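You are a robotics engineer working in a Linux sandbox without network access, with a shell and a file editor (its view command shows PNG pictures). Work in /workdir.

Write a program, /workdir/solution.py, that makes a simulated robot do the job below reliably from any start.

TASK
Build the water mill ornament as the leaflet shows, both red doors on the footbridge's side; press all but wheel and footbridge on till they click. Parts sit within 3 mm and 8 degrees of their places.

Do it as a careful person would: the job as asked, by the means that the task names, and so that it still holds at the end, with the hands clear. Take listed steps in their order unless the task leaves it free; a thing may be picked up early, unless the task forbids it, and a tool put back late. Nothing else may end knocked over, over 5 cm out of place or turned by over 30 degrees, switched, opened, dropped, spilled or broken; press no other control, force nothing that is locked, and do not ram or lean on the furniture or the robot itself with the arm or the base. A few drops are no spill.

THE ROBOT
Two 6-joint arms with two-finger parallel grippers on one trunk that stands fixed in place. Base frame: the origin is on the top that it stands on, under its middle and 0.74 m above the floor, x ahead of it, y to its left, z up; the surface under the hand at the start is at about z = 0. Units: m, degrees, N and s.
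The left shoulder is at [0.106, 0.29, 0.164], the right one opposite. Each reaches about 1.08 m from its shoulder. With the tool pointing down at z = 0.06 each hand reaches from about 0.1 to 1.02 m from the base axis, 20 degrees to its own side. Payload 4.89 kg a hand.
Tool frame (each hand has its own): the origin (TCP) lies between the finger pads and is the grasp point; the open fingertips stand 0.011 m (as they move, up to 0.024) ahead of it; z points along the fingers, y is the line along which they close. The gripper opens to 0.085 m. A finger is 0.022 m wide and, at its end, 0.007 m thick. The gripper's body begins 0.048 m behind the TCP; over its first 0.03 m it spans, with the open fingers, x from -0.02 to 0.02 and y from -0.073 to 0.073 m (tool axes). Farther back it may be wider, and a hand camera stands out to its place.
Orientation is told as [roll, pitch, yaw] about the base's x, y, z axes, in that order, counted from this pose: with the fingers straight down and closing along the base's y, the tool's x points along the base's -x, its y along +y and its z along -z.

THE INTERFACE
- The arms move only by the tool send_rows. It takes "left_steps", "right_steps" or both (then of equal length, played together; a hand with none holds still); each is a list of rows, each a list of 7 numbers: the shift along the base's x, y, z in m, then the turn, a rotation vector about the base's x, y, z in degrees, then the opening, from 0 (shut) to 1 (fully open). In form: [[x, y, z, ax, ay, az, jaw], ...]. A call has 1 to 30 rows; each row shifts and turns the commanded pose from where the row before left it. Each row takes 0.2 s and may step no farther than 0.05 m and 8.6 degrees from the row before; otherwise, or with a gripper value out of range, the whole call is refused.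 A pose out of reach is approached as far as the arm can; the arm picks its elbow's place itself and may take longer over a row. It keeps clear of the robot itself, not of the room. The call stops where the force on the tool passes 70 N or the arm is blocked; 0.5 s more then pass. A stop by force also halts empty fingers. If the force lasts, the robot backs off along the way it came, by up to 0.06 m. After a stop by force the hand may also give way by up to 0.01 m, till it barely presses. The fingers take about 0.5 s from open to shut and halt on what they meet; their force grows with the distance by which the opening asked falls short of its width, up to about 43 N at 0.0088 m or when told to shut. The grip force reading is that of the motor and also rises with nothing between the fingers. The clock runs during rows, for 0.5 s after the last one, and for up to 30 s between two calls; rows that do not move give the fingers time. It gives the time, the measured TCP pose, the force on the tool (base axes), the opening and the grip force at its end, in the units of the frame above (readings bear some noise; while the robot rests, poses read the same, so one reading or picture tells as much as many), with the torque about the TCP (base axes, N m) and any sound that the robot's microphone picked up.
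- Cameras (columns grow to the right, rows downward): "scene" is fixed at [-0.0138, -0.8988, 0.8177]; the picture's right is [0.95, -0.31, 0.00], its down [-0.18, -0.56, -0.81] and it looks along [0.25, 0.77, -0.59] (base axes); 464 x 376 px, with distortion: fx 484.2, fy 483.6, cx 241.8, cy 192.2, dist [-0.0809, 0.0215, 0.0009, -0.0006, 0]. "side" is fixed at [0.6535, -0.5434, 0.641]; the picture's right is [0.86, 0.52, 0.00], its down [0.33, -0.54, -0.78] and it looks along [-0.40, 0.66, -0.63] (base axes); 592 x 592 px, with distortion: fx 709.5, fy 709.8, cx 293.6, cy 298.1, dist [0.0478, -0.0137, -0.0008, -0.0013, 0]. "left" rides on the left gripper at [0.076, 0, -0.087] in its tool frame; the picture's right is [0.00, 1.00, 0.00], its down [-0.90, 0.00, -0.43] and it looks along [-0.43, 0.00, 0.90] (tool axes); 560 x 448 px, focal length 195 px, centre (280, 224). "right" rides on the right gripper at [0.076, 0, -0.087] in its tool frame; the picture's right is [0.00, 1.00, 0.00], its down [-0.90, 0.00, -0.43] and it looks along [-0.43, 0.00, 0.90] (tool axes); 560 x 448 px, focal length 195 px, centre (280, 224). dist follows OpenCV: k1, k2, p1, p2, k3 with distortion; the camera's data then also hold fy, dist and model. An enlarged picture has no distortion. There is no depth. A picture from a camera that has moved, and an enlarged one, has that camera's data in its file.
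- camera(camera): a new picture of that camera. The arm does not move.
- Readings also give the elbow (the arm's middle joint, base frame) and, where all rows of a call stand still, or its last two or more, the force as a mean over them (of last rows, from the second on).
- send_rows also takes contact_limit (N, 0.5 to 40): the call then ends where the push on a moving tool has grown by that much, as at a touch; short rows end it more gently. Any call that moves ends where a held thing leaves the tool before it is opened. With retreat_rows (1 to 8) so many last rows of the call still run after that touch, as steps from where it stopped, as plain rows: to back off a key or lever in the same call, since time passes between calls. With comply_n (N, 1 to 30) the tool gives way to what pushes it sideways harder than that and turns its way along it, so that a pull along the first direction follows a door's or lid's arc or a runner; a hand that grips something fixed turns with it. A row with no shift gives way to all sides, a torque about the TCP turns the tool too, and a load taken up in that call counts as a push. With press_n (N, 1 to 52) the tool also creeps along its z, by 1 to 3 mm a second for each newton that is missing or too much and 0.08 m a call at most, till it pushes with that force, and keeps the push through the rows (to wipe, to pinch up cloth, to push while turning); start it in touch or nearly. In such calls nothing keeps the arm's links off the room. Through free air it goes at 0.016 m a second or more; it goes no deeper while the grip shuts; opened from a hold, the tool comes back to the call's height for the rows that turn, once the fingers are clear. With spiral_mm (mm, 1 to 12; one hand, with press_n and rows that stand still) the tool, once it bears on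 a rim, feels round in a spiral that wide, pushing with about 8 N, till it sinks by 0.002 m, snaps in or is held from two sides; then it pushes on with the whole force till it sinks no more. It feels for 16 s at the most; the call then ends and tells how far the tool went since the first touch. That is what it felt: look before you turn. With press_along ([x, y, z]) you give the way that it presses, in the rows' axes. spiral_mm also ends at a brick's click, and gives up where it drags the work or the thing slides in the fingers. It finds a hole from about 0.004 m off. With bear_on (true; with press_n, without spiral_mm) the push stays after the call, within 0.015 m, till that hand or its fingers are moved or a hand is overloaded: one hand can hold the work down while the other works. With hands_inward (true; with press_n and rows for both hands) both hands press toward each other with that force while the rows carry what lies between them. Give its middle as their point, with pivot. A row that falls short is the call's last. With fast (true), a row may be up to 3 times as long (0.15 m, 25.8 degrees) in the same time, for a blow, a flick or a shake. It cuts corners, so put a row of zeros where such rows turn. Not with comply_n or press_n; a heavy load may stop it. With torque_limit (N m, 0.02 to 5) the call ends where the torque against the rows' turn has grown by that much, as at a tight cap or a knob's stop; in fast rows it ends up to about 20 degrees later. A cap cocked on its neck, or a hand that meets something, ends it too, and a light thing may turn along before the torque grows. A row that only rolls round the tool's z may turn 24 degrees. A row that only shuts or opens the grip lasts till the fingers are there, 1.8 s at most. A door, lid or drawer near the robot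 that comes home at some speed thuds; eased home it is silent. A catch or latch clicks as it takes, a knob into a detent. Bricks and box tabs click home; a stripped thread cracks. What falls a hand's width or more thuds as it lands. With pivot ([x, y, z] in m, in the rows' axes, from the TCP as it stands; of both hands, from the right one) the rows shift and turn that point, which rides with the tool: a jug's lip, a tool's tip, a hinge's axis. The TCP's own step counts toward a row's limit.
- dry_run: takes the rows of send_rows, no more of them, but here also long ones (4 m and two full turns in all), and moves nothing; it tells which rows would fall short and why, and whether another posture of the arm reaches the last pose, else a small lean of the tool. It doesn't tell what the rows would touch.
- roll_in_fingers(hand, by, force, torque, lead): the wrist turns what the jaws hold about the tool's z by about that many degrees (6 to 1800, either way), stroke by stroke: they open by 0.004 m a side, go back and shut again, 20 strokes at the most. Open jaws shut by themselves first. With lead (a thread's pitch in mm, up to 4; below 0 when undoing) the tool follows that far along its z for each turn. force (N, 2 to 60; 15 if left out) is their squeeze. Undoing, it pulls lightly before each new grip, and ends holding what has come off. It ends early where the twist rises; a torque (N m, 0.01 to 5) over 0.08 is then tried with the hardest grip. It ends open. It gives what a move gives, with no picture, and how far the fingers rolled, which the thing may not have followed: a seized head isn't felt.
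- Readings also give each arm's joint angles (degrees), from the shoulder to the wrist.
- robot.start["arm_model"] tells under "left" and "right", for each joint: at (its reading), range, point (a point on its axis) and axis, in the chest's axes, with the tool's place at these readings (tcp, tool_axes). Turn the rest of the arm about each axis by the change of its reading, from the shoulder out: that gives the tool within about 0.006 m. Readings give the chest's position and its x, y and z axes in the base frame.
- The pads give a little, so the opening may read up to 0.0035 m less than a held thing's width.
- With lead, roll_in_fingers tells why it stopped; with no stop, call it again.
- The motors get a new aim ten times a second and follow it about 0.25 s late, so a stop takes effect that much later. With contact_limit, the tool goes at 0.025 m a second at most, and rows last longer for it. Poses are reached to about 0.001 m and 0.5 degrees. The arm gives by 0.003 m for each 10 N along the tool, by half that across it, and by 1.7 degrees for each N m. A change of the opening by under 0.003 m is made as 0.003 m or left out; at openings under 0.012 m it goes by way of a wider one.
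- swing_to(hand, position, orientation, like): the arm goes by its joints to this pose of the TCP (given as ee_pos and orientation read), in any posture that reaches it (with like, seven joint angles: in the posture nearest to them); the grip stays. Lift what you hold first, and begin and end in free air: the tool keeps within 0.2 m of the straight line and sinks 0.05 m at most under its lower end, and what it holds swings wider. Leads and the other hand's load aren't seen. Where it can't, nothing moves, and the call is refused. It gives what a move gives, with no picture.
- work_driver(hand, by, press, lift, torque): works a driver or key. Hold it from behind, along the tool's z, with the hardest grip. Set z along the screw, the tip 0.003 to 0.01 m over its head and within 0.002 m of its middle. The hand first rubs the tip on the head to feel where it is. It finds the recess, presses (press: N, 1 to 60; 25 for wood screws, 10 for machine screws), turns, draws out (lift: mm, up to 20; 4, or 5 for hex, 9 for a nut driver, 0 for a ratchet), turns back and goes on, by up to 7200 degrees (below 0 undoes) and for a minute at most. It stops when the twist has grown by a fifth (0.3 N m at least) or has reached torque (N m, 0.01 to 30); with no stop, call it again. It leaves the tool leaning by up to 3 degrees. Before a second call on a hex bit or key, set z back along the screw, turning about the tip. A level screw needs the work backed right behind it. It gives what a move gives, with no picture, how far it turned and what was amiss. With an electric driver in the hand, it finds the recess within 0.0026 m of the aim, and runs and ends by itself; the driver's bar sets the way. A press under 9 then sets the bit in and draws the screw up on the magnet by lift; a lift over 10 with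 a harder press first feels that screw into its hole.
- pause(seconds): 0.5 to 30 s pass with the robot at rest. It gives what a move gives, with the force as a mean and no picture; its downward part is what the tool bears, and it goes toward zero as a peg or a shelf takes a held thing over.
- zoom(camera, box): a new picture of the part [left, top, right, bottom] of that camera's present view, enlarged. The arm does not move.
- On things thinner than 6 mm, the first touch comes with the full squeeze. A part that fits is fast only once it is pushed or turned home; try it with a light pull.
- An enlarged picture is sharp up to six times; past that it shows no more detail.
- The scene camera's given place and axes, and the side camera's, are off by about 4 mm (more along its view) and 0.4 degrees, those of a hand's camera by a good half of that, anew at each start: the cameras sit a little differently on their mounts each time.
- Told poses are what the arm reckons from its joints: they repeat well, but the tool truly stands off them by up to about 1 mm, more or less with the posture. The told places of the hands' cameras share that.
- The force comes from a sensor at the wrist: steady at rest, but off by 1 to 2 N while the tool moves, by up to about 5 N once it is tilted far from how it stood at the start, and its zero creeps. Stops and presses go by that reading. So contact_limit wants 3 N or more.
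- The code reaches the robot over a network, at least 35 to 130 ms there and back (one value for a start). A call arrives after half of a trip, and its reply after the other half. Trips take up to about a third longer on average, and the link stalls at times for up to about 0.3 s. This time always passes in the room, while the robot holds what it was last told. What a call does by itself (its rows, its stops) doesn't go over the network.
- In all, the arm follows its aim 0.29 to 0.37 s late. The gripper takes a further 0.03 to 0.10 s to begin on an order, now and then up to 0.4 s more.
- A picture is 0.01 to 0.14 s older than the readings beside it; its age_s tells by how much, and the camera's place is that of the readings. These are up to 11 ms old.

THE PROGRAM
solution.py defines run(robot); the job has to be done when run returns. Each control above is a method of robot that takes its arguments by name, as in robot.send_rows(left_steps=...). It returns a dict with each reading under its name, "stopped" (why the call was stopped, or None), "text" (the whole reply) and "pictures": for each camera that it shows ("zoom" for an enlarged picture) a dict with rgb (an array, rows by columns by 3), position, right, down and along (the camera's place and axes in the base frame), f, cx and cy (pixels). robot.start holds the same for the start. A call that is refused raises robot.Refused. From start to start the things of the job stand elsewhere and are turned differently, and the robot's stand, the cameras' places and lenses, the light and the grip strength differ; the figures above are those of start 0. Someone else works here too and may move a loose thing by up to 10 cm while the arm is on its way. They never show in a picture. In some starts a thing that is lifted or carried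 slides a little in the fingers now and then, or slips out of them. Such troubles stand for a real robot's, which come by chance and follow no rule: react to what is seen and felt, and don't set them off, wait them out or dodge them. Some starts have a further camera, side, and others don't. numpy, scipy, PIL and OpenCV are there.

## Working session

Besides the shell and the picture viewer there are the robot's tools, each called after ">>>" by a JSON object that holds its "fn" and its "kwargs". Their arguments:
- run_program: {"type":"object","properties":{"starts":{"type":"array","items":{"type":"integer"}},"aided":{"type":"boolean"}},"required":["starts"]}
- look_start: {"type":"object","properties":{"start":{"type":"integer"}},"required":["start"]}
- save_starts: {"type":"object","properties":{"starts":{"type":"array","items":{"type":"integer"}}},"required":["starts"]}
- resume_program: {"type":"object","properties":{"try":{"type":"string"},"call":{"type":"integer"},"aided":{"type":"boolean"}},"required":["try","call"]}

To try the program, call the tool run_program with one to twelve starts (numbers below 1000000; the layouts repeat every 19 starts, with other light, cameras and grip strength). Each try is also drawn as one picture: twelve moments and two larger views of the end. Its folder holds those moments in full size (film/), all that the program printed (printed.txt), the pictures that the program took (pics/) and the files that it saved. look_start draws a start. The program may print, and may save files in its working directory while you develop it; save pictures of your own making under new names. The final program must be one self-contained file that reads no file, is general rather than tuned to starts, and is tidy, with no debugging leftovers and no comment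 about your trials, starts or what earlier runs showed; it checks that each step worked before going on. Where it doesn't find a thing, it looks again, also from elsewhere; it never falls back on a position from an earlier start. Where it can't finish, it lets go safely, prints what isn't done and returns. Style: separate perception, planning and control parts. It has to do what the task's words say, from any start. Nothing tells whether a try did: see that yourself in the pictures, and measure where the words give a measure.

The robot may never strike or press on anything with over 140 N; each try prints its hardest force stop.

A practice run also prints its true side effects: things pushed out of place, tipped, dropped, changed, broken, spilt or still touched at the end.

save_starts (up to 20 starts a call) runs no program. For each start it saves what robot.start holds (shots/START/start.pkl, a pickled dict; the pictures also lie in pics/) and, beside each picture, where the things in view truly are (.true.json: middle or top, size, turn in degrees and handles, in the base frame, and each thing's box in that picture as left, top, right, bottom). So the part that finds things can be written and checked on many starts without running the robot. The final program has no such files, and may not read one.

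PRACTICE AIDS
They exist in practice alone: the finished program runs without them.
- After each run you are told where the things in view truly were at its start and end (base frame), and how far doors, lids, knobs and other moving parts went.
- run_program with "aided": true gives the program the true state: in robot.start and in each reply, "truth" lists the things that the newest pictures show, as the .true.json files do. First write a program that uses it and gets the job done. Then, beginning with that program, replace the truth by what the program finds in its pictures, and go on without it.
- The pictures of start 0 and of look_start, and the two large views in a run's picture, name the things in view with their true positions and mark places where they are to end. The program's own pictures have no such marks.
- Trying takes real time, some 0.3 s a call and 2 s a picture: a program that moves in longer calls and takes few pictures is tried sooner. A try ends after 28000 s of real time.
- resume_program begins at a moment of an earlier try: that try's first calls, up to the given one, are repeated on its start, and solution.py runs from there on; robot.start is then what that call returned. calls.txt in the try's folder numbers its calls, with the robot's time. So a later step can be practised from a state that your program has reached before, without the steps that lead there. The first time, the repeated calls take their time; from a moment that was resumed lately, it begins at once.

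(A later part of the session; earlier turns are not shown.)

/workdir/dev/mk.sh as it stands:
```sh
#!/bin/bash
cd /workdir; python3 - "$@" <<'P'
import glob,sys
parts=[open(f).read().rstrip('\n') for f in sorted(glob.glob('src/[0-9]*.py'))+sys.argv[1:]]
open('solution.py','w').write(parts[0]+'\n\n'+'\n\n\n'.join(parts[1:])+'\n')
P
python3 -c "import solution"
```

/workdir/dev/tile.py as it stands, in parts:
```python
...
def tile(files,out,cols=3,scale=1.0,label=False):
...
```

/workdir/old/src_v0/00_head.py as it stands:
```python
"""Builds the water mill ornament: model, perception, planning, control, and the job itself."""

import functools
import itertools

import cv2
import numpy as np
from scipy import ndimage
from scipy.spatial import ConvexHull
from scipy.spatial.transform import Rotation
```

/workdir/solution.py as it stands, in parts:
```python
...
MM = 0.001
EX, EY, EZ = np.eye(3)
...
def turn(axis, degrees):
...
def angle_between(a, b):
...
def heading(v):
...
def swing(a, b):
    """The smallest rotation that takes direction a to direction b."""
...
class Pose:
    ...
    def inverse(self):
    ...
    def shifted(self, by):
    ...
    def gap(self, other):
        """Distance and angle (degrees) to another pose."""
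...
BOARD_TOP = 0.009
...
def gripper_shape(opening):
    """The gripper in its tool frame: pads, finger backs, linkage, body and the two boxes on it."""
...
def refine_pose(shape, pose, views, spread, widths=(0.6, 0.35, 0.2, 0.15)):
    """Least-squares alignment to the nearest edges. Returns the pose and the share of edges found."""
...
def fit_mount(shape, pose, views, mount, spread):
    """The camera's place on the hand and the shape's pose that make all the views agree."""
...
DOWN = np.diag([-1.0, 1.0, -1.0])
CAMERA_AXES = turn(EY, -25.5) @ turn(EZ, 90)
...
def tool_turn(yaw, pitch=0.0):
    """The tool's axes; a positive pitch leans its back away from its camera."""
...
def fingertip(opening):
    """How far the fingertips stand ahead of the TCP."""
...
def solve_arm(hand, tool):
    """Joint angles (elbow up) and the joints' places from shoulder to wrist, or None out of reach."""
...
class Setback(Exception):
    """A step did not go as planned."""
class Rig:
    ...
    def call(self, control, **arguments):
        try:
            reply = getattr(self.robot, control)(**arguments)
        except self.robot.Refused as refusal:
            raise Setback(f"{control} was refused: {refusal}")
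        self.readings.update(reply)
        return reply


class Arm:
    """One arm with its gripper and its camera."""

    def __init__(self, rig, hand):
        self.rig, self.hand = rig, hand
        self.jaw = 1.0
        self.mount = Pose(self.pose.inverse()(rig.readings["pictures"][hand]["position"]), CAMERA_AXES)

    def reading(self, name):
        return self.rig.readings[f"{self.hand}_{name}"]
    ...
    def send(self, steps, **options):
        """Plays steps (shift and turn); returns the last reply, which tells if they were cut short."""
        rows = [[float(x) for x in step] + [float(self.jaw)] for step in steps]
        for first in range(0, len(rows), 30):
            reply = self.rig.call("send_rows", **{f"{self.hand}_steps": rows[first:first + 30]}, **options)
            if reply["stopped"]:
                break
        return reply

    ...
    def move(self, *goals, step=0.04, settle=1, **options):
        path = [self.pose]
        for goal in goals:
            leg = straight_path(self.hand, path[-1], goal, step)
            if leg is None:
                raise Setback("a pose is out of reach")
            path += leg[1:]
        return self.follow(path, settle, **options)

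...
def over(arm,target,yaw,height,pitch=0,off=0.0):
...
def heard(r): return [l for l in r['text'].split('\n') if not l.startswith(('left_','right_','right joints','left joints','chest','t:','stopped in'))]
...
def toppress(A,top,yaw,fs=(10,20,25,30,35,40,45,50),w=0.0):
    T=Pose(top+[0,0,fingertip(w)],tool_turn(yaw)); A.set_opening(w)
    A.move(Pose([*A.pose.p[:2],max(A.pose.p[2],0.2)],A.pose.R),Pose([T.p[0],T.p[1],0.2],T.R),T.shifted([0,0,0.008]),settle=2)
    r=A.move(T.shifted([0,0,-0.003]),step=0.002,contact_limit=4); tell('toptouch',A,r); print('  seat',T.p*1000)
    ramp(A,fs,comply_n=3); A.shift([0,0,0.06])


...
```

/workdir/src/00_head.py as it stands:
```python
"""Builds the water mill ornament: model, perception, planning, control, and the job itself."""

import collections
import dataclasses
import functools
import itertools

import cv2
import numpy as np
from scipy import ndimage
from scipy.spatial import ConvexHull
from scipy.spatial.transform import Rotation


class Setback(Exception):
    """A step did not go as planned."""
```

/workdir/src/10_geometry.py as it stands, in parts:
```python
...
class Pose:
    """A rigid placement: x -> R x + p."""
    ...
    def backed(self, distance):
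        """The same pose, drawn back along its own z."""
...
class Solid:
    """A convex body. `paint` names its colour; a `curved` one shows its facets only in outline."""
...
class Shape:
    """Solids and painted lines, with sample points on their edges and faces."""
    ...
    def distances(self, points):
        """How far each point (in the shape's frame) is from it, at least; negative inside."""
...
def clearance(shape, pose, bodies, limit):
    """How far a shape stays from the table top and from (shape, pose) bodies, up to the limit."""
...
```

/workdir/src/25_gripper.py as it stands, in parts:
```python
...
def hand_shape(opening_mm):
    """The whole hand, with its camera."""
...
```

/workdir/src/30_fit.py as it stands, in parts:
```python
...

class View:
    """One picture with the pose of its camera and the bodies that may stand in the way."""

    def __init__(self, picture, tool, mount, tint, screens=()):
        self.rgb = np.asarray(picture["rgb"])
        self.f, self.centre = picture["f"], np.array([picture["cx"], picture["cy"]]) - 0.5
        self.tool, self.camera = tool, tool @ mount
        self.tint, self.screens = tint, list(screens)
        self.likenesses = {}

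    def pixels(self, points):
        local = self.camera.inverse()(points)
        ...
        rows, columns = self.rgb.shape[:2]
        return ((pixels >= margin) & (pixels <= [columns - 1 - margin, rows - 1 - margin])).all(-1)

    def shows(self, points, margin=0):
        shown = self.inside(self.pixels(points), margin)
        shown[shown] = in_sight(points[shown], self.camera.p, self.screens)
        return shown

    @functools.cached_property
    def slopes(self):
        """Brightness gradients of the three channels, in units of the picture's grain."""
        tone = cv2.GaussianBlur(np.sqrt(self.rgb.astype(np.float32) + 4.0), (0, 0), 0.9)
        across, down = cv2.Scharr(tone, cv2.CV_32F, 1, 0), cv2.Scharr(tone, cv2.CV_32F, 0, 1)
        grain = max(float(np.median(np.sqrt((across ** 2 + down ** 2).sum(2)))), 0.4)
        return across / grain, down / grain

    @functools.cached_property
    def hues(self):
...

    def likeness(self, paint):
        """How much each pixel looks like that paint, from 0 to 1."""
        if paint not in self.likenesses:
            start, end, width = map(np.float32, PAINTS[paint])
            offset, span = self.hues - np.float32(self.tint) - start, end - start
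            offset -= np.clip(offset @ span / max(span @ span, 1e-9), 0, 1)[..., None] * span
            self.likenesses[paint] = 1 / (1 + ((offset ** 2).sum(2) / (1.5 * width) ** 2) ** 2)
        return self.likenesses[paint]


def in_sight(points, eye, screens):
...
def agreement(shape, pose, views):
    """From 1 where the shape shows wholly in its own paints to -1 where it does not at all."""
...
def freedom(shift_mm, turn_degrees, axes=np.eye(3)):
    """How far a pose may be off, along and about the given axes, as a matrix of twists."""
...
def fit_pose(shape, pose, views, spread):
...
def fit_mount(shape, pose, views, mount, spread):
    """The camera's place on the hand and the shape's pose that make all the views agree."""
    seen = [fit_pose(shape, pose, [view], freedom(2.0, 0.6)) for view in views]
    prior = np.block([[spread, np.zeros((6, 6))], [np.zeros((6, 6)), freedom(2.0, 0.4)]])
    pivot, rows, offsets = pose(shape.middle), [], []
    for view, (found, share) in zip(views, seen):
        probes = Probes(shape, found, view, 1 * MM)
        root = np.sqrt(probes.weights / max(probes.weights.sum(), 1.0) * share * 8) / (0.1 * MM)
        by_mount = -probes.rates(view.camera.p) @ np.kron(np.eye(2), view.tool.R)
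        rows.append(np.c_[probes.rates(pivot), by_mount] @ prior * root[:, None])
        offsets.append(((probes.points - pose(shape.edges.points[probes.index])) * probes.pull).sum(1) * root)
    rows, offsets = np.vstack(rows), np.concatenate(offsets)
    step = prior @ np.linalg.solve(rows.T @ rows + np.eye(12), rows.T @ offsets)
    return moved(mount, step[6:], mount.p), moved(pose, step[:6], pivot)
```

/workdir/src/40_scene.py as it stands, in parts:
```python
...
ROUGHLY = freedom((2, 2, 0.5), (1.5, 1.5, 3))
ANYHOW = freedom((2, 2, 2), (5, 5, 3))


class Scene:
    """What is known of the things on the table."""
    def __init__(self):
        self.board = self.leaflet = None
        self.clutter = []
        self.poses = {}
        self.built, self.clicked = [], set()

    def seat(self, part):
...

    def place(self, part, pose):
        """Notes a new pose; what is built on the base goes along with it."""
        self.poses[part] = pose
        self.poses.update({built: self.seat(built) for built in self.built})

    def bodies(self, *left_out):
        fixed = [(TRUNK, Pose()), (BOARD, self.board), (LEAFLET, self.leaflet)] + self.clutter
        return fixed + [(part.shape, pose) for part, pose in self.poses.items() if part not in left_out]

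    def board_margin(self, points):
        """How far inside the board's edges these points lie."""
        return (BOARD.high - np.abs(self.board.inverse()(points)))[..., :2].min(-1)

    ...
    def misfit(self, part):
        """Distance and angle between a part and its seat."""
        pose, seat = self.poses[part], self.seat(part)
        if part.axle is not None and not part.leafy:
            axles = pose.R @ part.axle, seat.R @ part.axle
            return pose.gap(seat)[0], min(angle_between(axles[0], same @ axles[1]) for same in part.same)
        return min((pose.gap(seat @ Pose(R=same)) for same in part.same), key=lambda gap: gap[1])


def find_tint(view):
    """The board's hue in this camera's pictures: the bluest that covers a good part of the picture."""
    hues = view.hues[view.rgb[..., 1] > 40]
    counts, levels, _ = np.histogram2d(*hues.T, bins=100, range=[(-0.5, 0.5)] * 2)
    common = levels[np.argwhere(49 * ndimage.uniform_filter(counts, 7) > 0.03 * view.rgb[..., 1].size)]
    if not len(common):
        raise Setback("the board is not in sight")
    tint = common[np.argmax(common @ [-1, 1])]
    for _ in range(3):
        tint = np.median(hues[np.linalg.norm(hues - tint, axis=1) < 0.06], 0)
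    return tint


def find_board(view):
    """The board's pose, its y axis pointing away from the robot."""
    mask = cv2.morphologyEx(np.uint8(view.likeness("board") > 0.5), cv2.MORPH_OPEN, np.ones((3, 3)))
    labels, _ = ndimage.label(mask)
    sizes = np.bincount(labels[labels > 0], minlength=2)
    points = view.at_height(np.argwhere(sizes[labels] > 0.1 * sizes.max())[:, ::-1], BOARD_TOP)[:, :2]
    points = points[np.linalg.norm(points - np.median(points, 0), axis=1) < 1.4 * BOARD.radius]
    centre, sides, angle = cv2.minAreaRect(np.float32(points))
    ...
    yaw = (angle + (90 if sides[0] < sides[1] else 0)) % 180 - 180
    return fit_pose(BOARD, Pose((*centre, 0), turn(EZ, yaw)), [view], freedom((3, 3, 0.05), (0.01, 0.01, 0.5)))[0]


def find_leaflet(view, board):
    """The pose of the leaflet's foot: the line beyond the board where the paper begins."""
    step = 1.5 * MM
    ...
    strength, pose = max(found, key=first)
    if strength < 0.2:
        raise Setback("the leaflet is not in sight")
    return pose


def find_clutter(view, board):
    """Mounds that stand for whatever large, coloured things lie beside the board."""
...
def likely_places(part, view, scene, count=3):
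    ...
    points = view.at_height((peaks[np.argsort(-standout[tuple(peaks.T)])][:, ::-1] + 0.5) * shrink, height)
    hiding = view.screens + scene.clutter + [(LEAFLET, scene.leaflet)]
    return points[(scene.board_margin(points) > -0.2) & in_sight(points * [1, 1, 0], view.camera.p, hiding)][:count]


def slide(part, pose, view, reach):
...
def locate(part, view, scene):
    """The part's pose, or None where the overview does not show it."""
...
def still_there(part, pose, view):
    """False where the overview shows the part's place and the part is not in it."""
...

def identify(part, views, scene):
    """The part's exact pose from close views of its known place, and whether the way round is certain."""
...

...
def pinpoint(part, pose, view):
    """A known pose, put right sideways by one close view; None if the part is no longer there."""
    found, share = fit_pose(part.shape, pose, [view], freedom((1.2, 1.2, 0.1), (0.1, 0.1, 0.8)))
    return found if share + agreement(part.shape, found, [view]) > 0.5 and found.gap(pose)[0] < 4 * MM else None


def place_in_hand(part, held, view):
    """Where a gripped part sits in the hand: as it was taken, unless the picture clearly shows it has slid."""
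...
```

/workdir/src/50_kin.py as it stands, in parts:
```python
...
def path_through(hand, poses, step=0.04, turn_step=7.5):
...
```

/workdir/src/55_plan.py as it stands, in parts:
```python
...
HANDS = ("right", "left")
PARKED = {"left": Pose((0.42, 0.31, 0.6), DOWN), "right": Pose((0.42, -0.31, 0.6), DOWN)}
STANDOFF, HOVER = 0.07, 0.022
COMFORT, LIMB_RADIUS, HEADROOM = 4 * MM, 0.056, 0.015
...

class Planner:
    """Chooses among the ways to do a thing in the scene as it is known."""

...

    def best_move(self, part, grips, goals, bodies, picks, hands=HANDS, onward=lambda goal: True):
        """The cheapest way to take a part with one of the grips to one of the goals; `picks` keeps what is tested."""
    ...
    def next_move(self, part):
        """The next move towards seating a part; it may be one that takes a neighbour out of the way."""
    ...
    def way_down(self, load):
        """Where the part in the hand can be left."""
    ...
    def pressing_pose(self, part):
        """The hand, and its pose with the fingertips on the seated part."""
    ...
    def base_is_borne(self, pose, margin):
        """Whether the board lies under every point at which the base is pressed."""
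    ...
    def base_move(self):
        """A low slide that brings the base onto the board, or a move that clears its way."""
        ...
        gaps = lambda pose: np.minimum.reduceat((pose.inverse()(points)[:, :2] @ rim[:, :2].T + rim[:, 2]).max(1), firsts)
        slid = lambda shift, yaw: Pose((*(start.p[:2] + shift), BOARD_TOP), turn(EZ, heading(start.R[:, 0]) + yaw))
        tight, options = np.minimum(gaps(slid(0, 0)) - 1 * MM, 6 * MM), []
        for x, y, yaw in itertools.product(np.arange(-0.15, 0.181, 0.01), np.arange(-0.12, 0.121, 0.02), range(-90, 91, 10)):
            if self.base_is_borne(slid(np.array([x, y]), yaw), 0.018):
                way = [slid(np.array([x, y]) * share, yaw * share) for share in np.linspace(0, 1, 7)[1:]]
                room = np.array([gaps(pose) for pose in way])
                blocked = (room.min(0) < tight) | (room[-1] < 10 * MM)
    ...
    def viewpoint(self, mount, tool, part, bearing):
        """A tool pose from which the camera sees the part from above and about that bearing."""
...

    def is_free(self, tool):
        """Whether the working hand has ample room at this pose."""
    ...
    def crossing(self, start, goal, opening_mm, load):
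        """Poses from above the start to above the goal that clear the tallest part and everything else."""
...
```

```bash
cd /workdir && python3 - <<'E'
import re
def sub(f,a,b,n=1):
    s=open(f).read(); assert s.count(a)>=1,(f,a); open(f,'w').write(s.replace(a,b) if n==0 else s.replace(a,b,n))
sub('src/00_head.py','import collections\n','import collections\nimport copy\n')
f='src/30_fit.py'
sub(f,'''        self.likenesses = {}

    def pixels''','''        self.slopes, self.hues, self.likenesses = slopes_of(self.rgb), hues_of(self.rgb), {}

    def among(self, bodies):
        """The same view with further bodies in the way."""
        view = copy.copy(self)
        view.screens = self.screens + list(bodies)
        return view

    def pixels''')
s=open(f).read()
a=s.index('    @functools.cached_property\n    def slopes'); b=s.index('    def likeness(self, paint)')
s=s[:a]+s[b:]
s=s.replace('''class View:
''','''def slopes_of(rgb):
    """Brightness gradients of the three channels, in units of the picture's grain."""
    tone = cv2.GaussianBlur(np.sqrt(rgb.astype(np.float32) + 4.0), (0, 0), 0.9)
    across, down = cv2.Scharr(tone, cv2.CV_32F, 1, 0), cv2.Scharr(tone, cv2.CV_32F, 0, 1)
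    grain = max(float(np.median(np.sqrt((across ** 2 + down ** 2).sum(2)))), 0.4)
    return across / grain, down / grain


def hues_of(rgb):
    tone = np.log(cv2.GaussianBlur(rgb.astype(np.float32), (0, 0), 1.0) + 6.0)
    return tone[..., ::2] - tone[..., 1:2]


class View:
''')
s=s.replace('''    seen = [fit_pose(shape, pose, [view], freedom(2.0, 0.6)) for view in views]
''','''    seen = [fit_pose(shape, pose, [view], freedom(3.5, 1.0)) for view in views]
''')
open(f,'w').write(s)
f='src/40_scene.py'
sub(f,'''    def bodies(self, *left_out):
        fixed = [(TRUNK, Pose()), (BOARD, self.board), (LEAFLET, self.leaflet)] + self.clutter
        return fixed + [(part.shape, pose) for part, pose in self.poses.items() if part not in left_out]
''','''    def parts(self, *left_out):
        return [(part.shape, pose) for part, pose in self.poses.items() if part not in left_out]

    def bodies(self, *left_out):
        return [(TRUNK, Pose()), (BOARD, self.board), (LEAFLET, self.leaflet)] + self.clutter + self.parts(*left_out)
''')
sub(f,'''        self.poses[part] = pose
        self.poses.update({built: self.seat(built) for built in self.built})
''','''        self.poses[part] = pose
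        self.poses.update({built: self.seat(built) for built in self.built if BASE in self.poses})

    def forget(self, part):
        """Drops a pose that has proved wrong; without the base, what is built on it has none either."""
        for lost in [part] + (self.built if part is BASE else []):
            self.poses.pop(lost, None)
        if part in self.built:
            self.built.remove(part)
''')
sub(f,'''    hiding = view.screens + scene.clutter + [(LEAFLET, scene.leaflet)]
    return points[(scene.board_margin(points) > -0.2) & in_sight(points * [1, 1, 0], view.camera.p, hiding)][:count]
''','''    hiding = view.screens + scene.clutter + [(LEAFLET, scene.leaflet)]
    apart = np.min([mound.distances(points) for mound, _ in scene.clutter] + [np.ones(len(points))], 0) > 0.012
    return points[apart & (scene.board_margin(points) > -0.2) & in_sight(points, view.camera.p, hiding)][:count]
''')
E
cd dev && OMP_NUM_THREADS=1 python3 t1.py
```

```text
25 board 1/1 leaf [1. 0.] 0 bas 6/1/0.42 whe 3/2/0.15 air 1/4/0.42 whe 2/2/0.60 sto 1/0/0.47 tim 2/1/0.53 roo 1/1/0.49 chi 1/1/0.26 foo 1/2/0.39 gre 1/0/0.60 red 1/-4/0.46 1 10.7s
19 board 3/4 leaf [3. 1.] 0 bas 6/1/0.46 whe 3/2/0.18 air 3/5/0.34 whe 4/1/0.53 sto 3/1/0.59 tim 3/1/0.54 roo 2/0/0.57 chi 4/-0/0.13 foo 2/1/0.38 gre 2/-2/0.51 red 2/0/0.31 1 6.1s
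20 board 1/0 leaf [1. 1.] 1 bas 4/1/0.57 whe 2/3/0.13 air 2/-1/0.40 whe 2/0/0.66 sto 1/0/0.52 tim 2/2/0.63 roo 1/0/0.55 chi 2/5/0.34 foo 2/2/0.43 gre 1/-0/0.64 red 1/-0/0.57 1 6.1s
22 board 2/2 leaf [ 3. -1.] 0 bas 5/1/0.44 whe 4/3/0.22 air 2/-1/0.30 whe 4/1/0.63 sto 1/1/0.64 tim 1/1/0.57 roo 2/1/0.51 chi 2/-0/0.21 foo 3/1/0.39 gre 4/-4/0.34 red 2/1/0.37 1 5.7s
23 board 2/3 leaf [4. 0.] -0 bas 6/1/0.46 whe 3/2/0.15 air 3/-5/0.36 whe 3/4/0.48 sto 3/1/0.56 tim 3/1/0.52 roo 4/1/0.52 chi 7/1/0.15 foo 4/1/0.44 gre 2/-2/0.54 red 4/-1/0.51 1 6.5s
24 board 3/5 leaf [1. 1.] -0 bas 7/1/0.37 whe 3/2/0.19 air 1/2/0.32 whe 4/1/0.52 sto 3/0/0.43 tim 3/0/0.53 roo 2/1/0.47 chi 1/-4/0.22 foo 2/1/0.39 gre 2/-4/0.36 red 3/0/0.45 1 5.2s
26 board 3/3 leaf [1. 0.] 0 bas 7/0/0.49 whe 3/3/0.17 air 3/0/0.40 whe 3/3/0.63 sto 3/0/0.59 tim 3/2/0.55 roo 2/0/0.57 chi 2/1/0.29 foo 2/1/0.29 gre 1/-5/0.38 red 2/-3/0.39 1 6.2s
27 board 3/1 leaf [2. 1.] -1 bas 5/2/0.48 whe 2/2/0.21 air 3/-1/0.35 whe 2/1/0.63 sto 3/0/0.62 tim 3/2/0.61 roo 3/1/0.57 chi 2/3/0.36 foo 1/3/0.29 gre 1/-1/0.58 red 2/-2/0.53 1 5.8s
28 board 1/1 leaf [1. 1.] -0 bas 5/2/0.48 whe 4/3/0.17 air 3/4/0.29 whe 3/0/0.49 sto 1/0/0.53 tim 1/1/0.58 roo 2/0/0.48 chi 4/1/0.12 foo 3/1/0.38 gre 3/-9/0.35 red 2/-1/0.55 1 5.3s
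29 board 1/1 leaf [ 2. -1.] 0 bas 4/-0/0.43 whe 4/3/0.19 air 2/-3/0.36 whe 4/1/0.50 sto 5/1/0.58 tim 5/2/0.59 roo 4/0/0.64 chi 3/5/0.25 foo 4/3/0.59 gre 2/-2/0.49 red 4/-2/0.45 1 5.5s
31 board 1/1 leaf [3. 1.] -0 bas 6/0/0.38 whe 2/2/0.16 air 1/-1/0.33 whe 1/1/0.59 sto 7/-3/0.41 tim 3/3/0.44 roo 1/0/0.49 chi 1/0/0.29 foo 1/1/0.23 gre 1/-0/0.44 red 2/-0/0.47 1 6.7s
33 board 3/4 leaf [ 4. -2.] -0 bas 5/1/0.47 whe 4/2/0.17 air 3/-7/0.31 whe 5/2/0.55 sto 2/1/0.54 tim 3/1/0.60 roo 3/0/0.55 chi 3/-2/0.41 foo 4/1/0.50 gre 3/-3/0.52 red 4/1/0.50 1 5.3s
34 board 2/3 leaf [ 1. -3.] 0 bas 7/1/0.51 whe 2/3/0.20 air 3/1/0.34 whe 2/0/0.50 sto 3/2/0.49 tim 3/1/0.53 roo 3/1/0.57 chi 2/3/0.35 foo 4/1/0.36 gre 5/5/0.35 red 3/-2/0.43 1 5.1s
```

```bash
cd /workdir && cat > src/70_control.py <<'E'
# ---------------------------------------------------------------------------
# Control: the arms
# ---------------------------------------------------------------------------

FULL_OPENING = 85.3
STILL = np.zeros(6)

# The part in the hand; `held` is its pose in the tool's frame.
Load = collections.namedtuple("Load", "part grip held")


class Rig:
    """The robot, its latest readings, and how many clicks it has heard."""

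    def __init__(self, robot):
        self.robot, self.readings, self.clicks = robot, dict(robot.start), 0

    def call(self, control, **arguments):
        try:
            reply = getattr(self.robot, control)(**arguments)
        except self.robot.Refused as refusal:
            raise Setback(f"{control} was refused: {refusal}") from refusal
        self.readings.update(reply)
        self.clicks += any(line.startswith("heard") and "snap" in line for line in reply["text"].splitlines())
        return reply


class Arm:
    """One arm with its gripper and its camera."""

    def __init__(self, rig, hand):
        self.rig, self.hand, self.jaw = rig, hand, 1.0
        self.lens = rig.robot.start["pictures"][hand]
        self.mount = Pose(self.pose.inverse()(self.lens["position"]), CAMERA_AXES)
        self.tint, self.calibrated = None, False

    @property
    def pose(self):
        turned = Rotation.from_euler("xyz", self.rig.readings[f"{self.hand}_orientation"], degrees=True)
        return Pose(self.rig.readings[f"{self.hand}_ee_pos"], turned.as_matrix() @ DOWN)

    @property
    def opening_mm(self):
        return round(self.rig.readings[f"{self.hand}_opening"] / MM)

    def play(self, steps, **options):
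        """Plays steps (shift and turn). Returns why they were cut short, if they were."""
        rows = [[float(x) for x in (*step, self.jaw)] for step in steps]
        for start in range(0, len(rows), 30):
            stopped = self.rig.call("send_rows", **{f"{self.hand}_steps": rows[start:start + 30]}, **options)["stopped"]
            if stopped:
                return stopped
        return None

    def follow(self, goals, step, turn_step, **options):
        path = path_through(self.hand, [self.pose, *goals], step, turn_step)
        if path is None:
            raise Setback("a pose is out of reach")
        steps = [np.r_[b.p - a.p, Rotation.from_matrix(b.R @ a.R.T).as_rotvec(degrees=True)] for a, b in zip(path, path[1:])]
        return self.play(steps + [STILL], **options)

    def move(self, *goals, step=0.04):
        """Goes through free air."""
        stopped = self.follow(goals, step, 7.5)
        distance, angle = self.pose.gap(goals[-1])
        if stopped or distance > 5 * MM or angle > 3:
            raise Setback(f"the {self.hand} hand did not get there: {stopped or 'it fell short'}")

    def feel_to(self, goal, step=0.004, limit=4.0):
        """Goes slowly, and stops where it touches something twice over. Returns whether it did."""
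        for _ in range(8):
            before = self.pose
            stopped = self.follow([goal], step, 2.0, contact_limit=limit)
            if not stopped or self.pose.gap(before)[0] < 0.8 * MM:
                break
            step = min(step, 0.002)
        return bool(stopped)

    def trim(self, goal):
        """Takes out what the arm stands off a pose sideways."""
        for _ in range(3):
            if np.linalg.norm((goal.p - self.pose.p)[:2]) > 0.3 * MM:
                self.move(goal)

    def set_opening(self, opening_mm):
        self.jaw = min(opening_mm / FULL_OPENING, 1.0)
        self.play([STILL] * 3)

    def press(self, force, **options):
        """Bears straight down on what the hand already touches."""
        self.play([STILL] * 4, press_n=force, press_along=[0, 0, -1], **(options or {"comply_n": 3}))

    def whole_picture(self):
        return self.rig.call("camera", camera=self.hand)["pictures"][self.hand]

    def picture_of(self, points, margin, tiles=1):
        """A picture enlarged to just take in the points, put together from tiles by tiles pieces."""
        size, local = np.array(self.lens["rgb"].shape[1::-1], float), (self.pose @ self.mount).inverse()(points)
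        scale = self.lens["f"] / np.maximum(local[:, 2:], 0.02)
        low = np.clip(((local[:, :2] - margin) * scale).min(0) + size / 2, 0, size)
        high = np.clip(((local[:, :2] + margin) * scale).max(0) + size / 2, 0, size)
        span = size * np.clip(((high - low) / size).max(), 1 / 6, 1)
        corner = np.clip((low + high - span) / 2, 0, size - span)
        boxes = [[(np.tile(corner, 2) + np.tile(span / tiles, 2) * (i, j, i + 1, j + 1)).tolist() for i in range(tiles)]
                 for j in range(tiles)]
        pieces = [[self.rig.call("zoom", camera=self.hand, box=box)["pictures"]["zoom"] for box in row] for row in boxes]
        return {**pieces[0][0], "rgb": np.vstack([np.hstack([piece["rgb"] for piece in row]) for row in pieces])}


class Mover:
    """Takes the working hand from place to place, with its load, while the other waits."""

    def __init__(self, robot, planner):
        self.rig, self.planner, self.load = Rig(robot), planner, None
        self.arms = {hand: Arm(self.rig, hand) for hand in HANDS}

    @property
    def arm(self):
        return self.arms[self.planner.hand]

    def park(self, hand):
        arm = self.arms[hand]
        arm.move(Pose((*arm.pose.p[:2], max(arm.pose.p[2], LOOKOUT)), arm.pose.R), PARKED[hand])

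    def change_hands(self, hand):
        self.travel(PARKED[self.planner.hand])
        self.planner.hand = hand

    def travel(self, goal):
        """Goes up, across, and by feel down to the goal."""
        path = self.planner.crossing(self.arm.pose, goal, self.arm.opening_mm, self.load)
        self.arm.move(path[0], *path, step=0.03 if self.load else 0.04)
        if path[-1].p[2] > goal.p[2] + MM:
            self.reach(goal)

    def reach(self, goal):
        """Goes by feel to a pose that should be free."""
        self.arm.feel_to(goal)
        if self.arm.pose.gap(goal)[0] > 3 * MM:
            self.note_mishap(goal)
            raise Setback("something is in the way")

    def note_mishap(self, tool):
        self.planner.mishaps.append((self.planner.hand, tool))
E
cat > src/75_eyes.py <<'E'
# ---------------------------------------------------------------------------
# Control: looking
# ---------------------------------------------------------------------------


class Eyes:
    """Brings the working hand's camera where it can see, and keeps the scene up to date."""

    def __init__(self, mover):
        self.mover, self.planner, self.scene = mover, mover.planner, mover.planner.scene
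        self.lookouts = itertools.cycle([(0.34, 0.0), (0.3, 0.1), (0.3, -0.1), (0.42, 0.0)])

    def view_of(self, picture):
        arm, load = self.mover.arm, self.mover.load
        screens = [(gripper_shape(arm.opening_mm), arm.pose)] + ([(load.part.shape, arm.pose @ load.held)] if load else [])
        return View(picture, arm.pose, arm.mount, arm.tint, screens)

    def look_at(self, part, pose, margin=0.015):
        picture = self.mover.arm.picture_of(pose(part.shape.corners), margin)
        return self.view_of(picture).among(self.scene.parts(part))

    def first_look(self):
        """Finds what stays put: the board, the leaflet and the clutter beside them."""
        for hand in HANDS[::-1]:
            self.mover.park(hand)
        self.mover.arm.move(Pose((*next(self.lookouts), LOOKOUT), DOWN))
        view = self.take_tint()
        board = find_board(view)
        leaflet = find_leaflet(view, board)
        if leaflet is None:
            raise Setback("the leaflet is not in sight")
        self.scene.board, self.scene.leaflet, self.scene.clutter = board, leaflet, find_clutter(view, board)

    def take_tint(self):
        view = self.view_of(self.mover.arm.whole_picture())
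        view.tint = self.mover.arm.tint = find_tint(view)
        return view

    def overview(self, aside=0.0):
        centre = self.scene.board.p + aside * EY
        self.mover.travel(Pose(centre + (0.01, 0, LOOKOUT), DOWN))
        if self.mover.arm.tint is None:
            self.take_tint()
        area = centre + list(itertools.product((-0.26, 0.2), (-0.34, 0.34), [0]))
        return self.view_of(self.mover.arm.picture_of(area, 0.0, tiles=2))

    def survey(self):
        """Checks on every part, and looks for the missing ones from further places."""
        load = self.mover.load
        sought = [part for part in [BASE, WHEEL_REST] + STEPS if not (load and part is load.part)]
        for aside in (0.0, 0.17, -0.17):
            view = self.overview(aside)
            revise(self.scene, view, sought[:1])
            if BASE in self.scene.poses and not self.mover.arm.calibrated and not load:
                self.calibrate()
                view.camera = view.tool @ self.mover.arm.mount
            if not aside:
                refit_fixtures(self.scene, view)
            revise(self.scene, view, sought[1:])
            if all(part in self.scene.poses for part in sought):
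                return

    def calibrate(self):
        """Finds the camera's true place on the hand from views of the base all round."""
        arm, pose, views = self.mover.arm, self.scene.poses[BASE], []
        for tool in self.planner.round_views(arm.mount, pose.p):
            self.mover.travel(tool)
            views.append(self.view_of(arm.picture_of(pose(BASE.shape.corners), 0.01)))
        if len(views) < 3:
            raise Setback("no room to look at the base from all round")
        arm.mount, pose, arm.calibrated = mount_from_base(self.scene, views, arm.mount)
        self.scene.place(BASE, pose)

    def use(self, hand):
        """Makes that hand the working one."""
        if hand != self.planner.hand:
            self.mover.change_hands(hand)
            if not self.mover.arm.calibrated:
                self.survey()

    def inspect(self, part):
        """Finds exactly how a part lies, from two close views or as many as it takes."""
        if part not in self.scene.poses:
            raise Setback(f"the {part.name} is not in sight")
        known, views = self.scene.poses[part], []
        axis = known.R[:, 0] if abs(known.R[2, 0]) < 0.7 else known.R[:, 2]
        for bearing in (30, 210, 120, 300):
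            tool = self.planner.viewpoint(self.mover.arm.mount, self.mover.arm.pose, part, heading(axis) + bearing)
            if tool:
                self.mover.travel(tool)
                views.append(self.look_at(part, known))
            if tool and len(views) > 1:
                pose, sure = identify(part, views, self.scene)
                if pose is None:
                    break
                if sure:
                    return self.scene.place(part, pose, exact=True)
        self.scene.forget(part)
        raise Setback(f"the {part.name} is not as it seemed")

    def pinpoint(self, part, pose):
        """The part's pose as the hand sees it from where it is now."""
        found = pinpoint(part, pose, self.look_at(part, pose))
        if found is None:
            self.scene.forget(part)
            raise Setback(f"the {part.name} is no longer where it was")
        return found

    def check_load(self):
        """Makes sure that the part is still in the hand, and notes how it sits there."""
        arm, load = self.mover.arm, self.mover.load
        view = self.look_at(load.part, arm.pose @ load.held)
        view.screens = view.screens[:1]
        self.mover.load = load._replace(held=place_in_hand(load.part, load.held, view))
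E
cat > src/80_hands.py <<'E'
# ---------------------------------------------------------------------------
# Control: handling
# ---------------------------------------------------------------------------

ENTERED = 2.8 * MM
PRESS_IN_HAND, PRESS_FROM_ABOVE = (10, 16, 22), (15, 25, 35, 45, 52)


class Hands:
    """Takes parts up, sets them down, puts them on their pegs and presses them home."""

    def __init__(self, eyes):
        self.eyes, self.mover, self.planner, self.scene = eyes, eyes.mover, eyes.planner, eyes.scene

    @property
    def arm(self):
        return self.mover.arm

    def carry_out(self, move):
        self.grasp(move.part, move.grip)
        if move.part is BASE:
            self.slide_base(move.goal)
        elif move.goal.gap(self.scene.seat(move.part))[0] < MM:
            self.insert(self.scene.poses[BASE].inverse() @ move.goal)
        else:
            self.set_down(move.goal)

    def grasp(self, part, grip):
        self.arm.set_opening(grip.width + 2 * grip.gap)
        self.mover.travel((grip.start @ grip.tool).backed(STANDOFF))
        pose = self.eyes.pinpoint(part, grip.start)
        tool = pose @ grip.tool
        self.arm.move(tool.backed(STANDOFF))
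        if self.arm.feel_to(tool.backed(0.012)) or self.arm.feel_to(tool, step=0.002):
            self.arm.move(self.arm.pose.backed(0.7 * MM))
        if self.arm.pose.gap(tool)[0] < 3.5 * MM:
            self.arm.set_opening(0)
            self.mover.load = Load(part, grip, as_gripped(grip, self.arm.pose.inverse() @ pose))
        self.scene.forget(part)
        if not self.holds():
            self.mover.note_mishap(tool)
            self.let_go(grip)
            raise Setback(f"the {part.name} was not caught")

    def holds(self):
        load = self.mover.load
        return load is not None and -5 <= self.arm.opening_mm - load.grip.width <= 2

    def let_go(self, grip):
        self.mover.load = None
        self.arm.set_opening(grip.width + 2 * grip.gap)
        self.withdraw()

    def withdraw(self):
        self.mover.reach(self.arm.pose.backed(STANDOFF))

    def hover(self, goal):
        """Brings the load over a pose and checks how it sits in the hand."""
        self.arm.move(self.arm.pose.shifted(0.02 * EZ), step=0.005)
        self.mover.travel((goal @ self.mover.load.held.inverse()).shifted(HOVER * EZ))
        if not self.holds():
            raise Setback(f"the {self.mover.load.part.name} slipped from the fingers")
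        self.eyes.check_load()

    def lower(self, goal, above):
        """Lowers the load by feel, from that far right above a pose. Returns the tool's pose for it."""
        part, grip, held = self.mover.load
        tool = goal @ held.inverse()
        if not self.planner.has_room(part, grip, tool, goal):
            raise Setback(f"the {part.name} sits badly in the fingers")
        self.arm.move(tool.shifted(HOVER * EZ))
        if not self.arm.feel_to(tool.shifted(above * EZ)):
            self.arm.trim(tool.shifted(above * EZ))
            self.arm.feel_to(tool.shifted(-3 * MM * EZ), step=0.001, limit=3.5)
        return tool

    def set_down(self, goal):
        part, grip, _ = self.mover.load
        self.hover(goal)
        tool = self.lower(goal, 4 * MM)
        if self.arm.pose.p[2] > tool.p[2] + 7 * MM:
            self.mover.note_mishap(tool)
            raise Setback(f"something lies where the {part.name} was to go")
        self.scene.place(part, goal)
        self.let_go(grip)

    def insert(self, seat):
        """Puts the load on its seat (given in the base's frame) and presses as hard as the grip allows."""
        part, grip, _ = self.mover.load
        clicks = self.mover.rig.clicks
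        clicked = lambda: part.push and self.mover.rig.clicks > clicks
        for searching in (False, True, True):
            self.hover(self.scene.poses[BASE] @ seat)
            self.scene.place(BASE, self.eyes.pinpoint(BASE, self.scene.poses[BASE]))
            tool = self.lower(self.scene.poses[BASE] @ seat, (part.lead + 2.5) * MM)
            height = lambda: self.arm.pose.p[2] - tool.p[2]
            if ENTERED < height() < (part.lead + 4) * MM:
                self.arm.press(6)
                if searching and height() > ENTERED and not clicked():
                    self.arm.press(8, spiral_mm=2.5)
            if height() < ENTERED or clicked():
                break
        else:
            self.mover.note_mishap(tool)
            raise Setback(f"the {part.name} does not go onto its seat")
        for force in PRESS_IN_HAND if part.push else ():
            if not clicked() and height() > -2 * MM:
                self.arm.press(force)
        if clicked():
            self.scene.clicked.add(part)
        self.scene.place(part, self.scene.poses[BASE] @ seat)
        self.let_go(grip)

    def press_home(self, part):
        """Presses a seated part with the fingertips until it clicks."""
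        self.eyes.use(self.planner.pressing_pose(part)[0])
        _, tool = self.planner.pressing_pose(part)
        pose, clicks = self.scene.poses[part], self.mover.rig.clicks
        self.arm.set_opening(part.push.opening)
        self.mover.travel(tool.backed(STANDOFF))
        tool = tool.shifted(self.eyes.pinpoint(part, pose).p - pose.p)
        self.arm.move(tool.backed(STANDOFF))
        self.mover.reach(tool.backed(6 * MM))
        if self.arm.feel_to(tool.shifted(-4 * MM * EZ), step=0.001):
            for force in PRESS_FROM_ABOVE:
                if self.mover.rig.clicks == clicks and self.arm.pose.gap(tool)[0] < 6 * MM:
                    self.arm.press(force)
        if self.mover.rig.clicks > clicks:
            self.scene.clicked.add(part)
        self.withdraw()
        if part not in self.scene.clicked:
            self.mover.note_mishap(tool)
            raise Setback(f"the {part.name} did not click")

    def slide_base(self, goal):
        """Takes the base, barely lifted, to the goal or as far as it goes freely."""
        _, grip, held = self.mover.load
        way = [pose @ held.inverse() for pose in level_way(self.arm.pose @ held, goal)]
        try:
            self.arm.move(way[0].shifted(4 * MM * EZ), step=0.001)
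            for tool in way[1:]:
                if self.arm.feel_to(tool.shifted(4 * MM * EZ), limit=12):
                    break
        finally:
            self.arm.feel_to(self.arm.pose.shifted(-6 * MM * EZ), step=0.001, limit=12)
            self.let_go(grip)

    def empty(self):
        """Frees the hand after a setback."""
        if self.holds():
            self.eyes.survey()
        if self.holds():
            self.set_down(self.planner.way_down(self.mover.load))
        self.mover.load = None

    def give_up(self):
        """Lowers whatever is still held until it rests, and lets go of it."""
        if self.holds():
            self.arm.feel_to(Pose((*self.arm.pose.p[:2], 0.0), self.arm.pose.R))
            self.let_go(self.mover.load.grip)
E
cat > src/85_job.py <<'E'
# ---------------------------------------------------------------------------
# The job
# ---------------------------------------------------------------------------

MOVES_PER_STEP, SETBACKS_PER_STEP = 8, 10


class Builder:
    """Works through the leaflet's steps in their order."""

    def __init__(self, robot):
        self.scene = Scene()
        self.planner = Planner(self.scene)
        self.mover = Mover(robot, self.planner)
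        self.eyes = Eyes(self.mover)
        self.hands = Hands(self.eyes)

    @property
    def left_to_do(self):
        return [part for part in STEPS if part not in self.scene.built]

    def build(self):
        setbacks = collections.Counter()
        while max(setbacks.values(), default=0) < SETBACKS_PER_STEP:
            try:
                if self.take_step():
                    return
            except Setback as setback:
                print(f"Setback: {setback}.")
                setbacks[len(self.scene.built)] += 1
                self.scene.exact.clear()

    def take_step(self):
        """Looks round and does the next thing. Returns whether the ornament is finished."""
        if self.scene.board is None:
            self.eyes.first_look()
        self.hands.empty()
        self.eyes.survey()
        if BASE not in self.scene.poses:
            raise Setback("the base is not in sight")
        if not self.left_to_do:
            return self.check_loose_parts()
        if self.planner.base_is_borne(self.scene.poses[BASE], 5 * MM):
            self.build_in(self.left_to_do[0])
        else:
            self.make_move(self.planner.base_move)
        return False

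    def make_move(self, plan):
        """Plans until the part to be moved is known exactly and the right hand is at work, then moves it."""
        for _ in range(MOVES_PER_STEP):
            move = plan()
            if move.part not in self.scene.exact:
                self.eyes.inspect(move.part)
            elif move.hand != self.planner.hand:
                self.eyes.use(move.hand)
            else:
                return self.hands.carry_out(move)
        raise Setback("the plan does not settle")

    def build_in(self, part):
        for _ in range(MOVES_PER_STEP):
            if part not in self.scene.clicked:
                self.eyes.inspect(part)
                if not self.scene.is_seated(part):
                    self.make_move(lambda: self.planner.next_move(part))
                    continue
                if part.push:
                    self.hands.press_home(part)
            self.scene.built.append(part)
            print(f"The {part.name} is on.")
            return
        raise Setback(f"the {part.name} is still not in its place")

    def check_loose_parts(self):
        """The parts that do not click could have been jogged since they were put on."""
        self.eyes.inspect(BASE)
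        for part in [part for part in STEPS if not part.push]:
            self.scene.built.remove(part)
            self.build_in(part)
        return True

    def finish(self):
        try:
            self.hands.give_up()
            self.mover.park(self.planner.hand)
        except Setback as setback:
            print(f"Could not clear the hand: {setback}.")
        names = ", ".join(part.name for part in self.left_to_do)
        print(f"Not done: {names}." if names else "The water mill is built.")


def run(robot):
    builder = Builder(robot)
    builder.build()
    builder.finish()
E
python3 - <<'E'
def sub(f,a,b,n=1):
    s=open(f).read(); assert s.count(a)>=1,(f,a); open(f,'w').write(s.replace(a,b) if n==0 else s.replace(a,b,n))
f='/workdir/src/40_scene.py'
sub(f,'''        self.poses = {}
        self.built, self.clicked = [], set()
''','''        self.poses, self.exact = {}, set()
        self.built, self.clicked = [], set()
''')
sub(f,'''    def place(self, part, pose):
        """Notes a new pose; what is built on the base goes along with it."""
        self.poses[part] = pose
''','''    def place(self, part, pose, exact=False):
        """Notes a new pose; what is built on the base goes along with it."""
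        self.poses[part] = pose
        (self.exact.add if exact else self.exact.discard)(part)
''')
sub(f,'''            self.poses.pop(lost, None)
''','''            self.poses.pop(lost, None)
            self.exact.discard(lost)
''')
sub(f,'''        return min((pose.gap(seat @ Pose(R=same)) for same in part.same), key=lambda gap: gap[1])
''','''        return min((pose.gap(seat @ Pose(R=same)) for same in part.same), key=lambda gap: gap[1])

    def is_seated(self, part):
        """Parts that click stand a little proud until they are pressed."""
        distance, angle = self.misfit(part)
        return distance < (4.0 if part.push else 2.2) * MM and angle < 6
''')
sub(f,'''    """The pose of the leaflet's foot: the line beyond the board where the paper begins."""''','''    """The pose of the leaflet's foot, the line beyond the board where the paper begins; None if there is none."""''')
sub(f,'''    if strength < 0.2:
        raise Setback("the leaflet is not in sight")
    return pose
''','''    return pose if strength > 0.2 else None


def refit_fixtures(scene, view):
    scene.board = fit_pose(BOARD, scene.board, [view], BOARD_ASTRAY)[0]
    scene.leaflet = find_leaflet(view, scene.board) or scene.leaflet
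''')
sub(f,'''[view], freedom((3, 3, 0.05), (0.01, 0.01, 0.5)))[0]''','''[view], BOARD_ASTRAY)[0]''')
sub(f,'''ANYHOW = freedom((2, 2, 2), (5, 5, 3))
''','''ANYHOW = freedom((2, 2, 2), (5, 5, 3))
BOARD_ASTRAY = freedom((3, 3, 0.05), (0.01, 0.01, 0.5))
''')
sub(f,'''def identify(part, views, scene):''','''def revise(scene, view, parts):
    """Brings what is known of these parts up to date with an overview."""
    for part in parts:
        if part in scene.poses and part not in scene.clicked:
            if not still_there(part, scene.poses[part], view.among(scene.parts(part))):
                scene.forget(part)
    for part in parts:
        if part not in scene.poses and part not in scene.built:
            pose = locate(part, view.among(scene.parts()), scene)
            if pose:
                scene.place(part, pose)


def mount_from_base(scene, views, mount):
    """The camera's place on the hand, the base's pose, and whether it lay flat, which fixes the heights."""
    views = [view.among((part.shape, scene.poses[part]) for part in scene.built) for view in views]
    pose, _ = fit_pose(BASE.shape, scene.poses[BASE], views[:1], freedom((4, 4, 3), (3, 3, 1.5)))
    found, pose = fit_mount(BASE.shape, pose, views, mount, freedom((4, 4, 3), (2, 2, 2)))
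    flat = angle_between(pose.R[:, 2], EZ) < 1.2
    if flat:
        pose = scene.set_down(BASE, turn(EZ, heading(pose.R[:, 0])), pose(BASE.shape.middle))
        found, pose = fit_mount(BASE.shape, pose, views, mount, freedom((3, 3, 0.05), (0.05, 0.05, 2)))
    for view in views:
        view.camera = view.tool @ found
    if min(refine_pose(BASE.shape, pose, [view], freedom(0.3, 0.2))[1] for view in views) < 0.22:
        scene.forget(BASE)
        raise Setback("the views of the base do not agree")
    return found, pose, flat


def identify(part, views, scene):''')
sub(f,'''    found, share = fit_pose(part.shape, pose, [view], freedom((1.2, 1.2, 0.1), (0.1, 0.1, 0.8)))
    return found if share + agreement(part.shape, found, [view]) > 0.5 and found.gap(pose)[0] < 4 * MM else None
''','''    astray = 2.5 if part is BASE else 1.2
    found, share = fit_pose(part.shape, pose, [view], freedom((astray, astray, 0.1), (0.1, 0.1, 0.8)))
    fits = share + agreement(part.shape, found, [view]) > 0.5
    return found if fits and found.gap(pose)[0] < 3.5 * astray * MM else None


def as_gripped(grip, held):
    """A part's pose in the tool's frame once the pads have centred and squared it."""
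    middle = held(grip.tool.backed(-0.7 * fingertip(grip.width * MM)).p)
    return held.turned(swing(held.R @ grip.tool.R[:, 1], EY), middle).shifted(-middle[1] * EY)
''')
f='/workdir/src/55_plan.py'
sub(f,'STANDOFF, HOVER = 0.07, 0.022','LOOKOUT, STANDOFF, HOVER = 0.38, 0.07, 0.022')
sub(f,'''class Planner:
''','''def level_way(start, goal):
    """Level poses on the board, evenly spaced from the start's place and heading to the goal's."""
    yaw = heading(start.R[:, 0])
    sweep = (heading(goal.R[:, 0]) - yaw + 180) % 360 - 180
    return [Pose((*(start.p + share * (goal.p - start.p))[:2], BOARD_TOP), turn(EZ, yaw + share * sweep))
            for share in np.linspace(0, 1, 7)]


class Planner:
''')
sub(f,'''        slid = lambda shift, yaw: Pose((*(start.p[:2] + shift), BOARD_TOP), turn(EZ, heading(start.R[:, 0]) + yaw))
        tight, options = np.minimum(gaps(slid(0, 0)) - 1 * MM, 6 * MM), []
''','''        tight, options = np.minimum(gaps(level_way(start, start)[0]) - 1 * MM, 6 * MM), []
''')
sub(f,'''            if self.base_is_borne(slid(np.array([x, y]), yaw), 0.018):
                way = [slid(np.array([x, y]) * share, yaw * share) for share in np.linspace(0, 1, 7)[1:]]
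''','''            goal = Pose(start.p + (x, y, 0), turn(EZ, heading(start.R[:, 0]) + yaw))
            if self.base_is_borne(goal, 0.018):
                way = level_way(start, goal)[1:]
''')
sub(f,'''    def best_move(self''','''    def has_room(self, part, grip, tool, goal):
        """Whether the hand, with the part sitting in it as it now does, can still bring it to the goal."""
        hand = hand_shape(round(grip.width + 2 * grip.gap))
        return solve_arm(self.hand, tool) is not None and clearance(hand, tool, self.scene.bodies(part), MM) > -0.5 * MM

    def best_move(self''')
sub(f,'''    def is_free(self, tool):''','''    def round_views(self, mount, point):
        """Upright tool poses, a quarter turn apart, that have the camera nearly over the point."""
        tools = []
        for yaw in (0, 90, 180, -90):
            options = [Pose(point + height * EZ + R @ (0.05 * EX - mount.p * [1, 1, 0]), R) for height in np.arange(0.13, 0.3, 0.03)
                       for R in (tool_turn(yaw), tool_turn(yaw + 20), tool_turn(yaw - 20))]
            tools += itertools.islice(filter(self.is_free, options), 1)
        return tools

    def is_free(self, tool):''')
E
sed -i 's/def has_room(self, part, grip, tool, goal)/def has_room(self, part, grip, tool)/; s/can still bring it to the goal/fits at this pose/' src/55_plan.py; sed -i 's/has_room(part, grip, tool, goal)/has_room(part, grip, tool)/' src/80_hands.py; bash dev/mk.sh; wc solution.py
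```

```text
 1887 11068 93860 solution.py
```

```bash
cd /workdir/dev && cat > p1.py <<'E'
from off import *
import time,traceback
PARTS={p.name:p for p in [BASE,WHEEL_REST]+STEPS}
def mkscene(rec):
    poses,b,l,cl=rec; sc=Scene(); sc.board=Pose(*b); sc.leaflet=Pose(*l); sc.clutter=[(Shape([Solid(c/MM)],spacing=6.0),Pose()) for c in cl]
    for n,P in poses.items():
        p=PARTS[n]; P=Pose(*P)
        if p is not WHEEL and not (p is BASE and angle_between(P.R[:,2],EZ)>3) and not(n=='stone storey' and angle_between(P.R[:,2],EZ)>6):
            rest=min([r@a@s@sp for r in p.rests for a in p.alike for s in p.same for sp in p.spins] if p in STEPS else [np.eye(3)],key=lambda r:angle_between(r[2],P.R[2]))
            P=sc.set_down(p,swing(P.R@rest[2],EZ)@P.R,P(p.shape.middle))
        sc.poses[p]=P
    return sc
MOUNT=Pose((0.076,0,-0.087),CAMERA_AXES)
def lean(T): return angle_between(T.R[:,2],-EZ)
def dry(sc,verbose=True):
    pl=Planner(sc); out=[]; cur=[Pose(sc.board.p+(0.01,0,LOOKOUT),DOWN)]
    def go(T,op=85,load=None):
        path=pl.crossing(cur[0],T,op,load)
        if path_through(pl.hand,[cur[0],path[0]]) is None or path_through(pl.hand,[path[-1],T]) is None: out.append('!!LEG')
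        cur[0]=T
    def inspect(p):
        k=sc.poses[p]; axis=k.R[:,0] if abs(k.R[2,0])<.7 else k.R[:,2]
        for b in (30,210,120,300):
            T=pl.viewpoint(MOUNT,cur[0],p,heading(axis)+b)
            if T is None: out.append('!!view')
            else: go(T)
    def use(h):
        if h!=pl.hand:
            go(PARKED[pl.hand]); pl.hand=h; cur[0]=PARKED[h]; out.append('<'+h+'>'); go(Pose(sc.board.p+(0.01,0,LOOKOUT),DOWN)); cal()
    def cal():
        vs=pl.round_views(MOUNT,sc.poses[BASE].p)
        if len(vs)<4: out.append('!!cal%d'%len(vs))
        for T in vs: go(T)
    def do(m):
        use(m.hand); g=m.grip; T=g.start@g.tool; U=m.goal@g.tool
        out.append('%s(%.1f %.0f/%.0f)'%(m.part.name[:3],m.cost,lean(T),lean(U)))
        go(T.backed(STANDOFF),round(g.width+2*g.gap)); cur[0]=T.shifted(.02*EZ); sc.poses.pop(m.part)
        if m.part is not BASE: go(U.shifted(HOVER*EZ),round(g.width),Load(m.part,g,g.tool.inverse()))
        sc.place(m.part,m.goal); cur[0]=U.backed(STANDOFF)
    t0=time.time()
    try:
        cal()
        for k in range(4):
            if pl.base_is_borne(sc.poses[BASE],5*MM): break
            s=sc.poses[BASE]; m=pl.base_move(); do(m)
            if m.part is BASE: out.append('d%.0f/%.0f'%(s.gap(m.goal)[0]*1e3,s.gap(m.goal)[1]))
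        for p in STEPS:
            for k in range(6):
                inspect(p)
                if sc.is_seated(p): break
                do(pl.next_move(p))
            if p.push:
                h,T=pl.pressing_pose(p)
                if h!=pl.hand or lean(T)>1: out.append('press:%s%.0f'%(h[0],lean(T)))
                sc.clicked.add(p)
            sc.built.append(p); go(Pose(sc.board.p+(0.01,0,LOOKOUT),DOWN))
    except Setback as e: out.append('!!SETBACK %s %s'%(e,traceback.format_exc().splitlines()[-7:-3] if verbose else ''))
    return ' '.join(out)+' %.0fs'%(time.time()-t0)
if __name__=='__main__':
    scs=pickle.load(open('scenes.pkl','rb'))
    for k in (sys.argv[1:] or scs): print(k,dry(mkscene(scs[k])),flush=True)
E
OMP_NUM_THREADS=1 timeout 550 python3 p1.py 25 19
```

```text
25 red(9.1 38/60) bas(1.2 7/0) d50/7 air(7.0 30/60) air(1.6 0/0) whe(1.1 0/0) sto(1.6 0/0) tim(1.2 0/0) roo(1.5 0/0) chi(6.5 43/45) chi(1.6 0/0) foo(1.5 0/0) gre(8.4 38/60) gre(4.1 15/15) press:r7 red(4.2 15/15) 29s
19 bas(1.3 0/0) d10/60 air(8.3 38/52) air(1.6 0/0) whe(1.1 0/0) sto(1.4 0/0) tim(1.5 0/0) roo(1.2 0/0) chi(6.5 43/45) chi(1.6 0/0) foo(1.6 0/0) gre(8.4 38/60) gre(4.1 15/15) press:r7 red(7.8 45/52) red(4.1 15/15) 23s
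```

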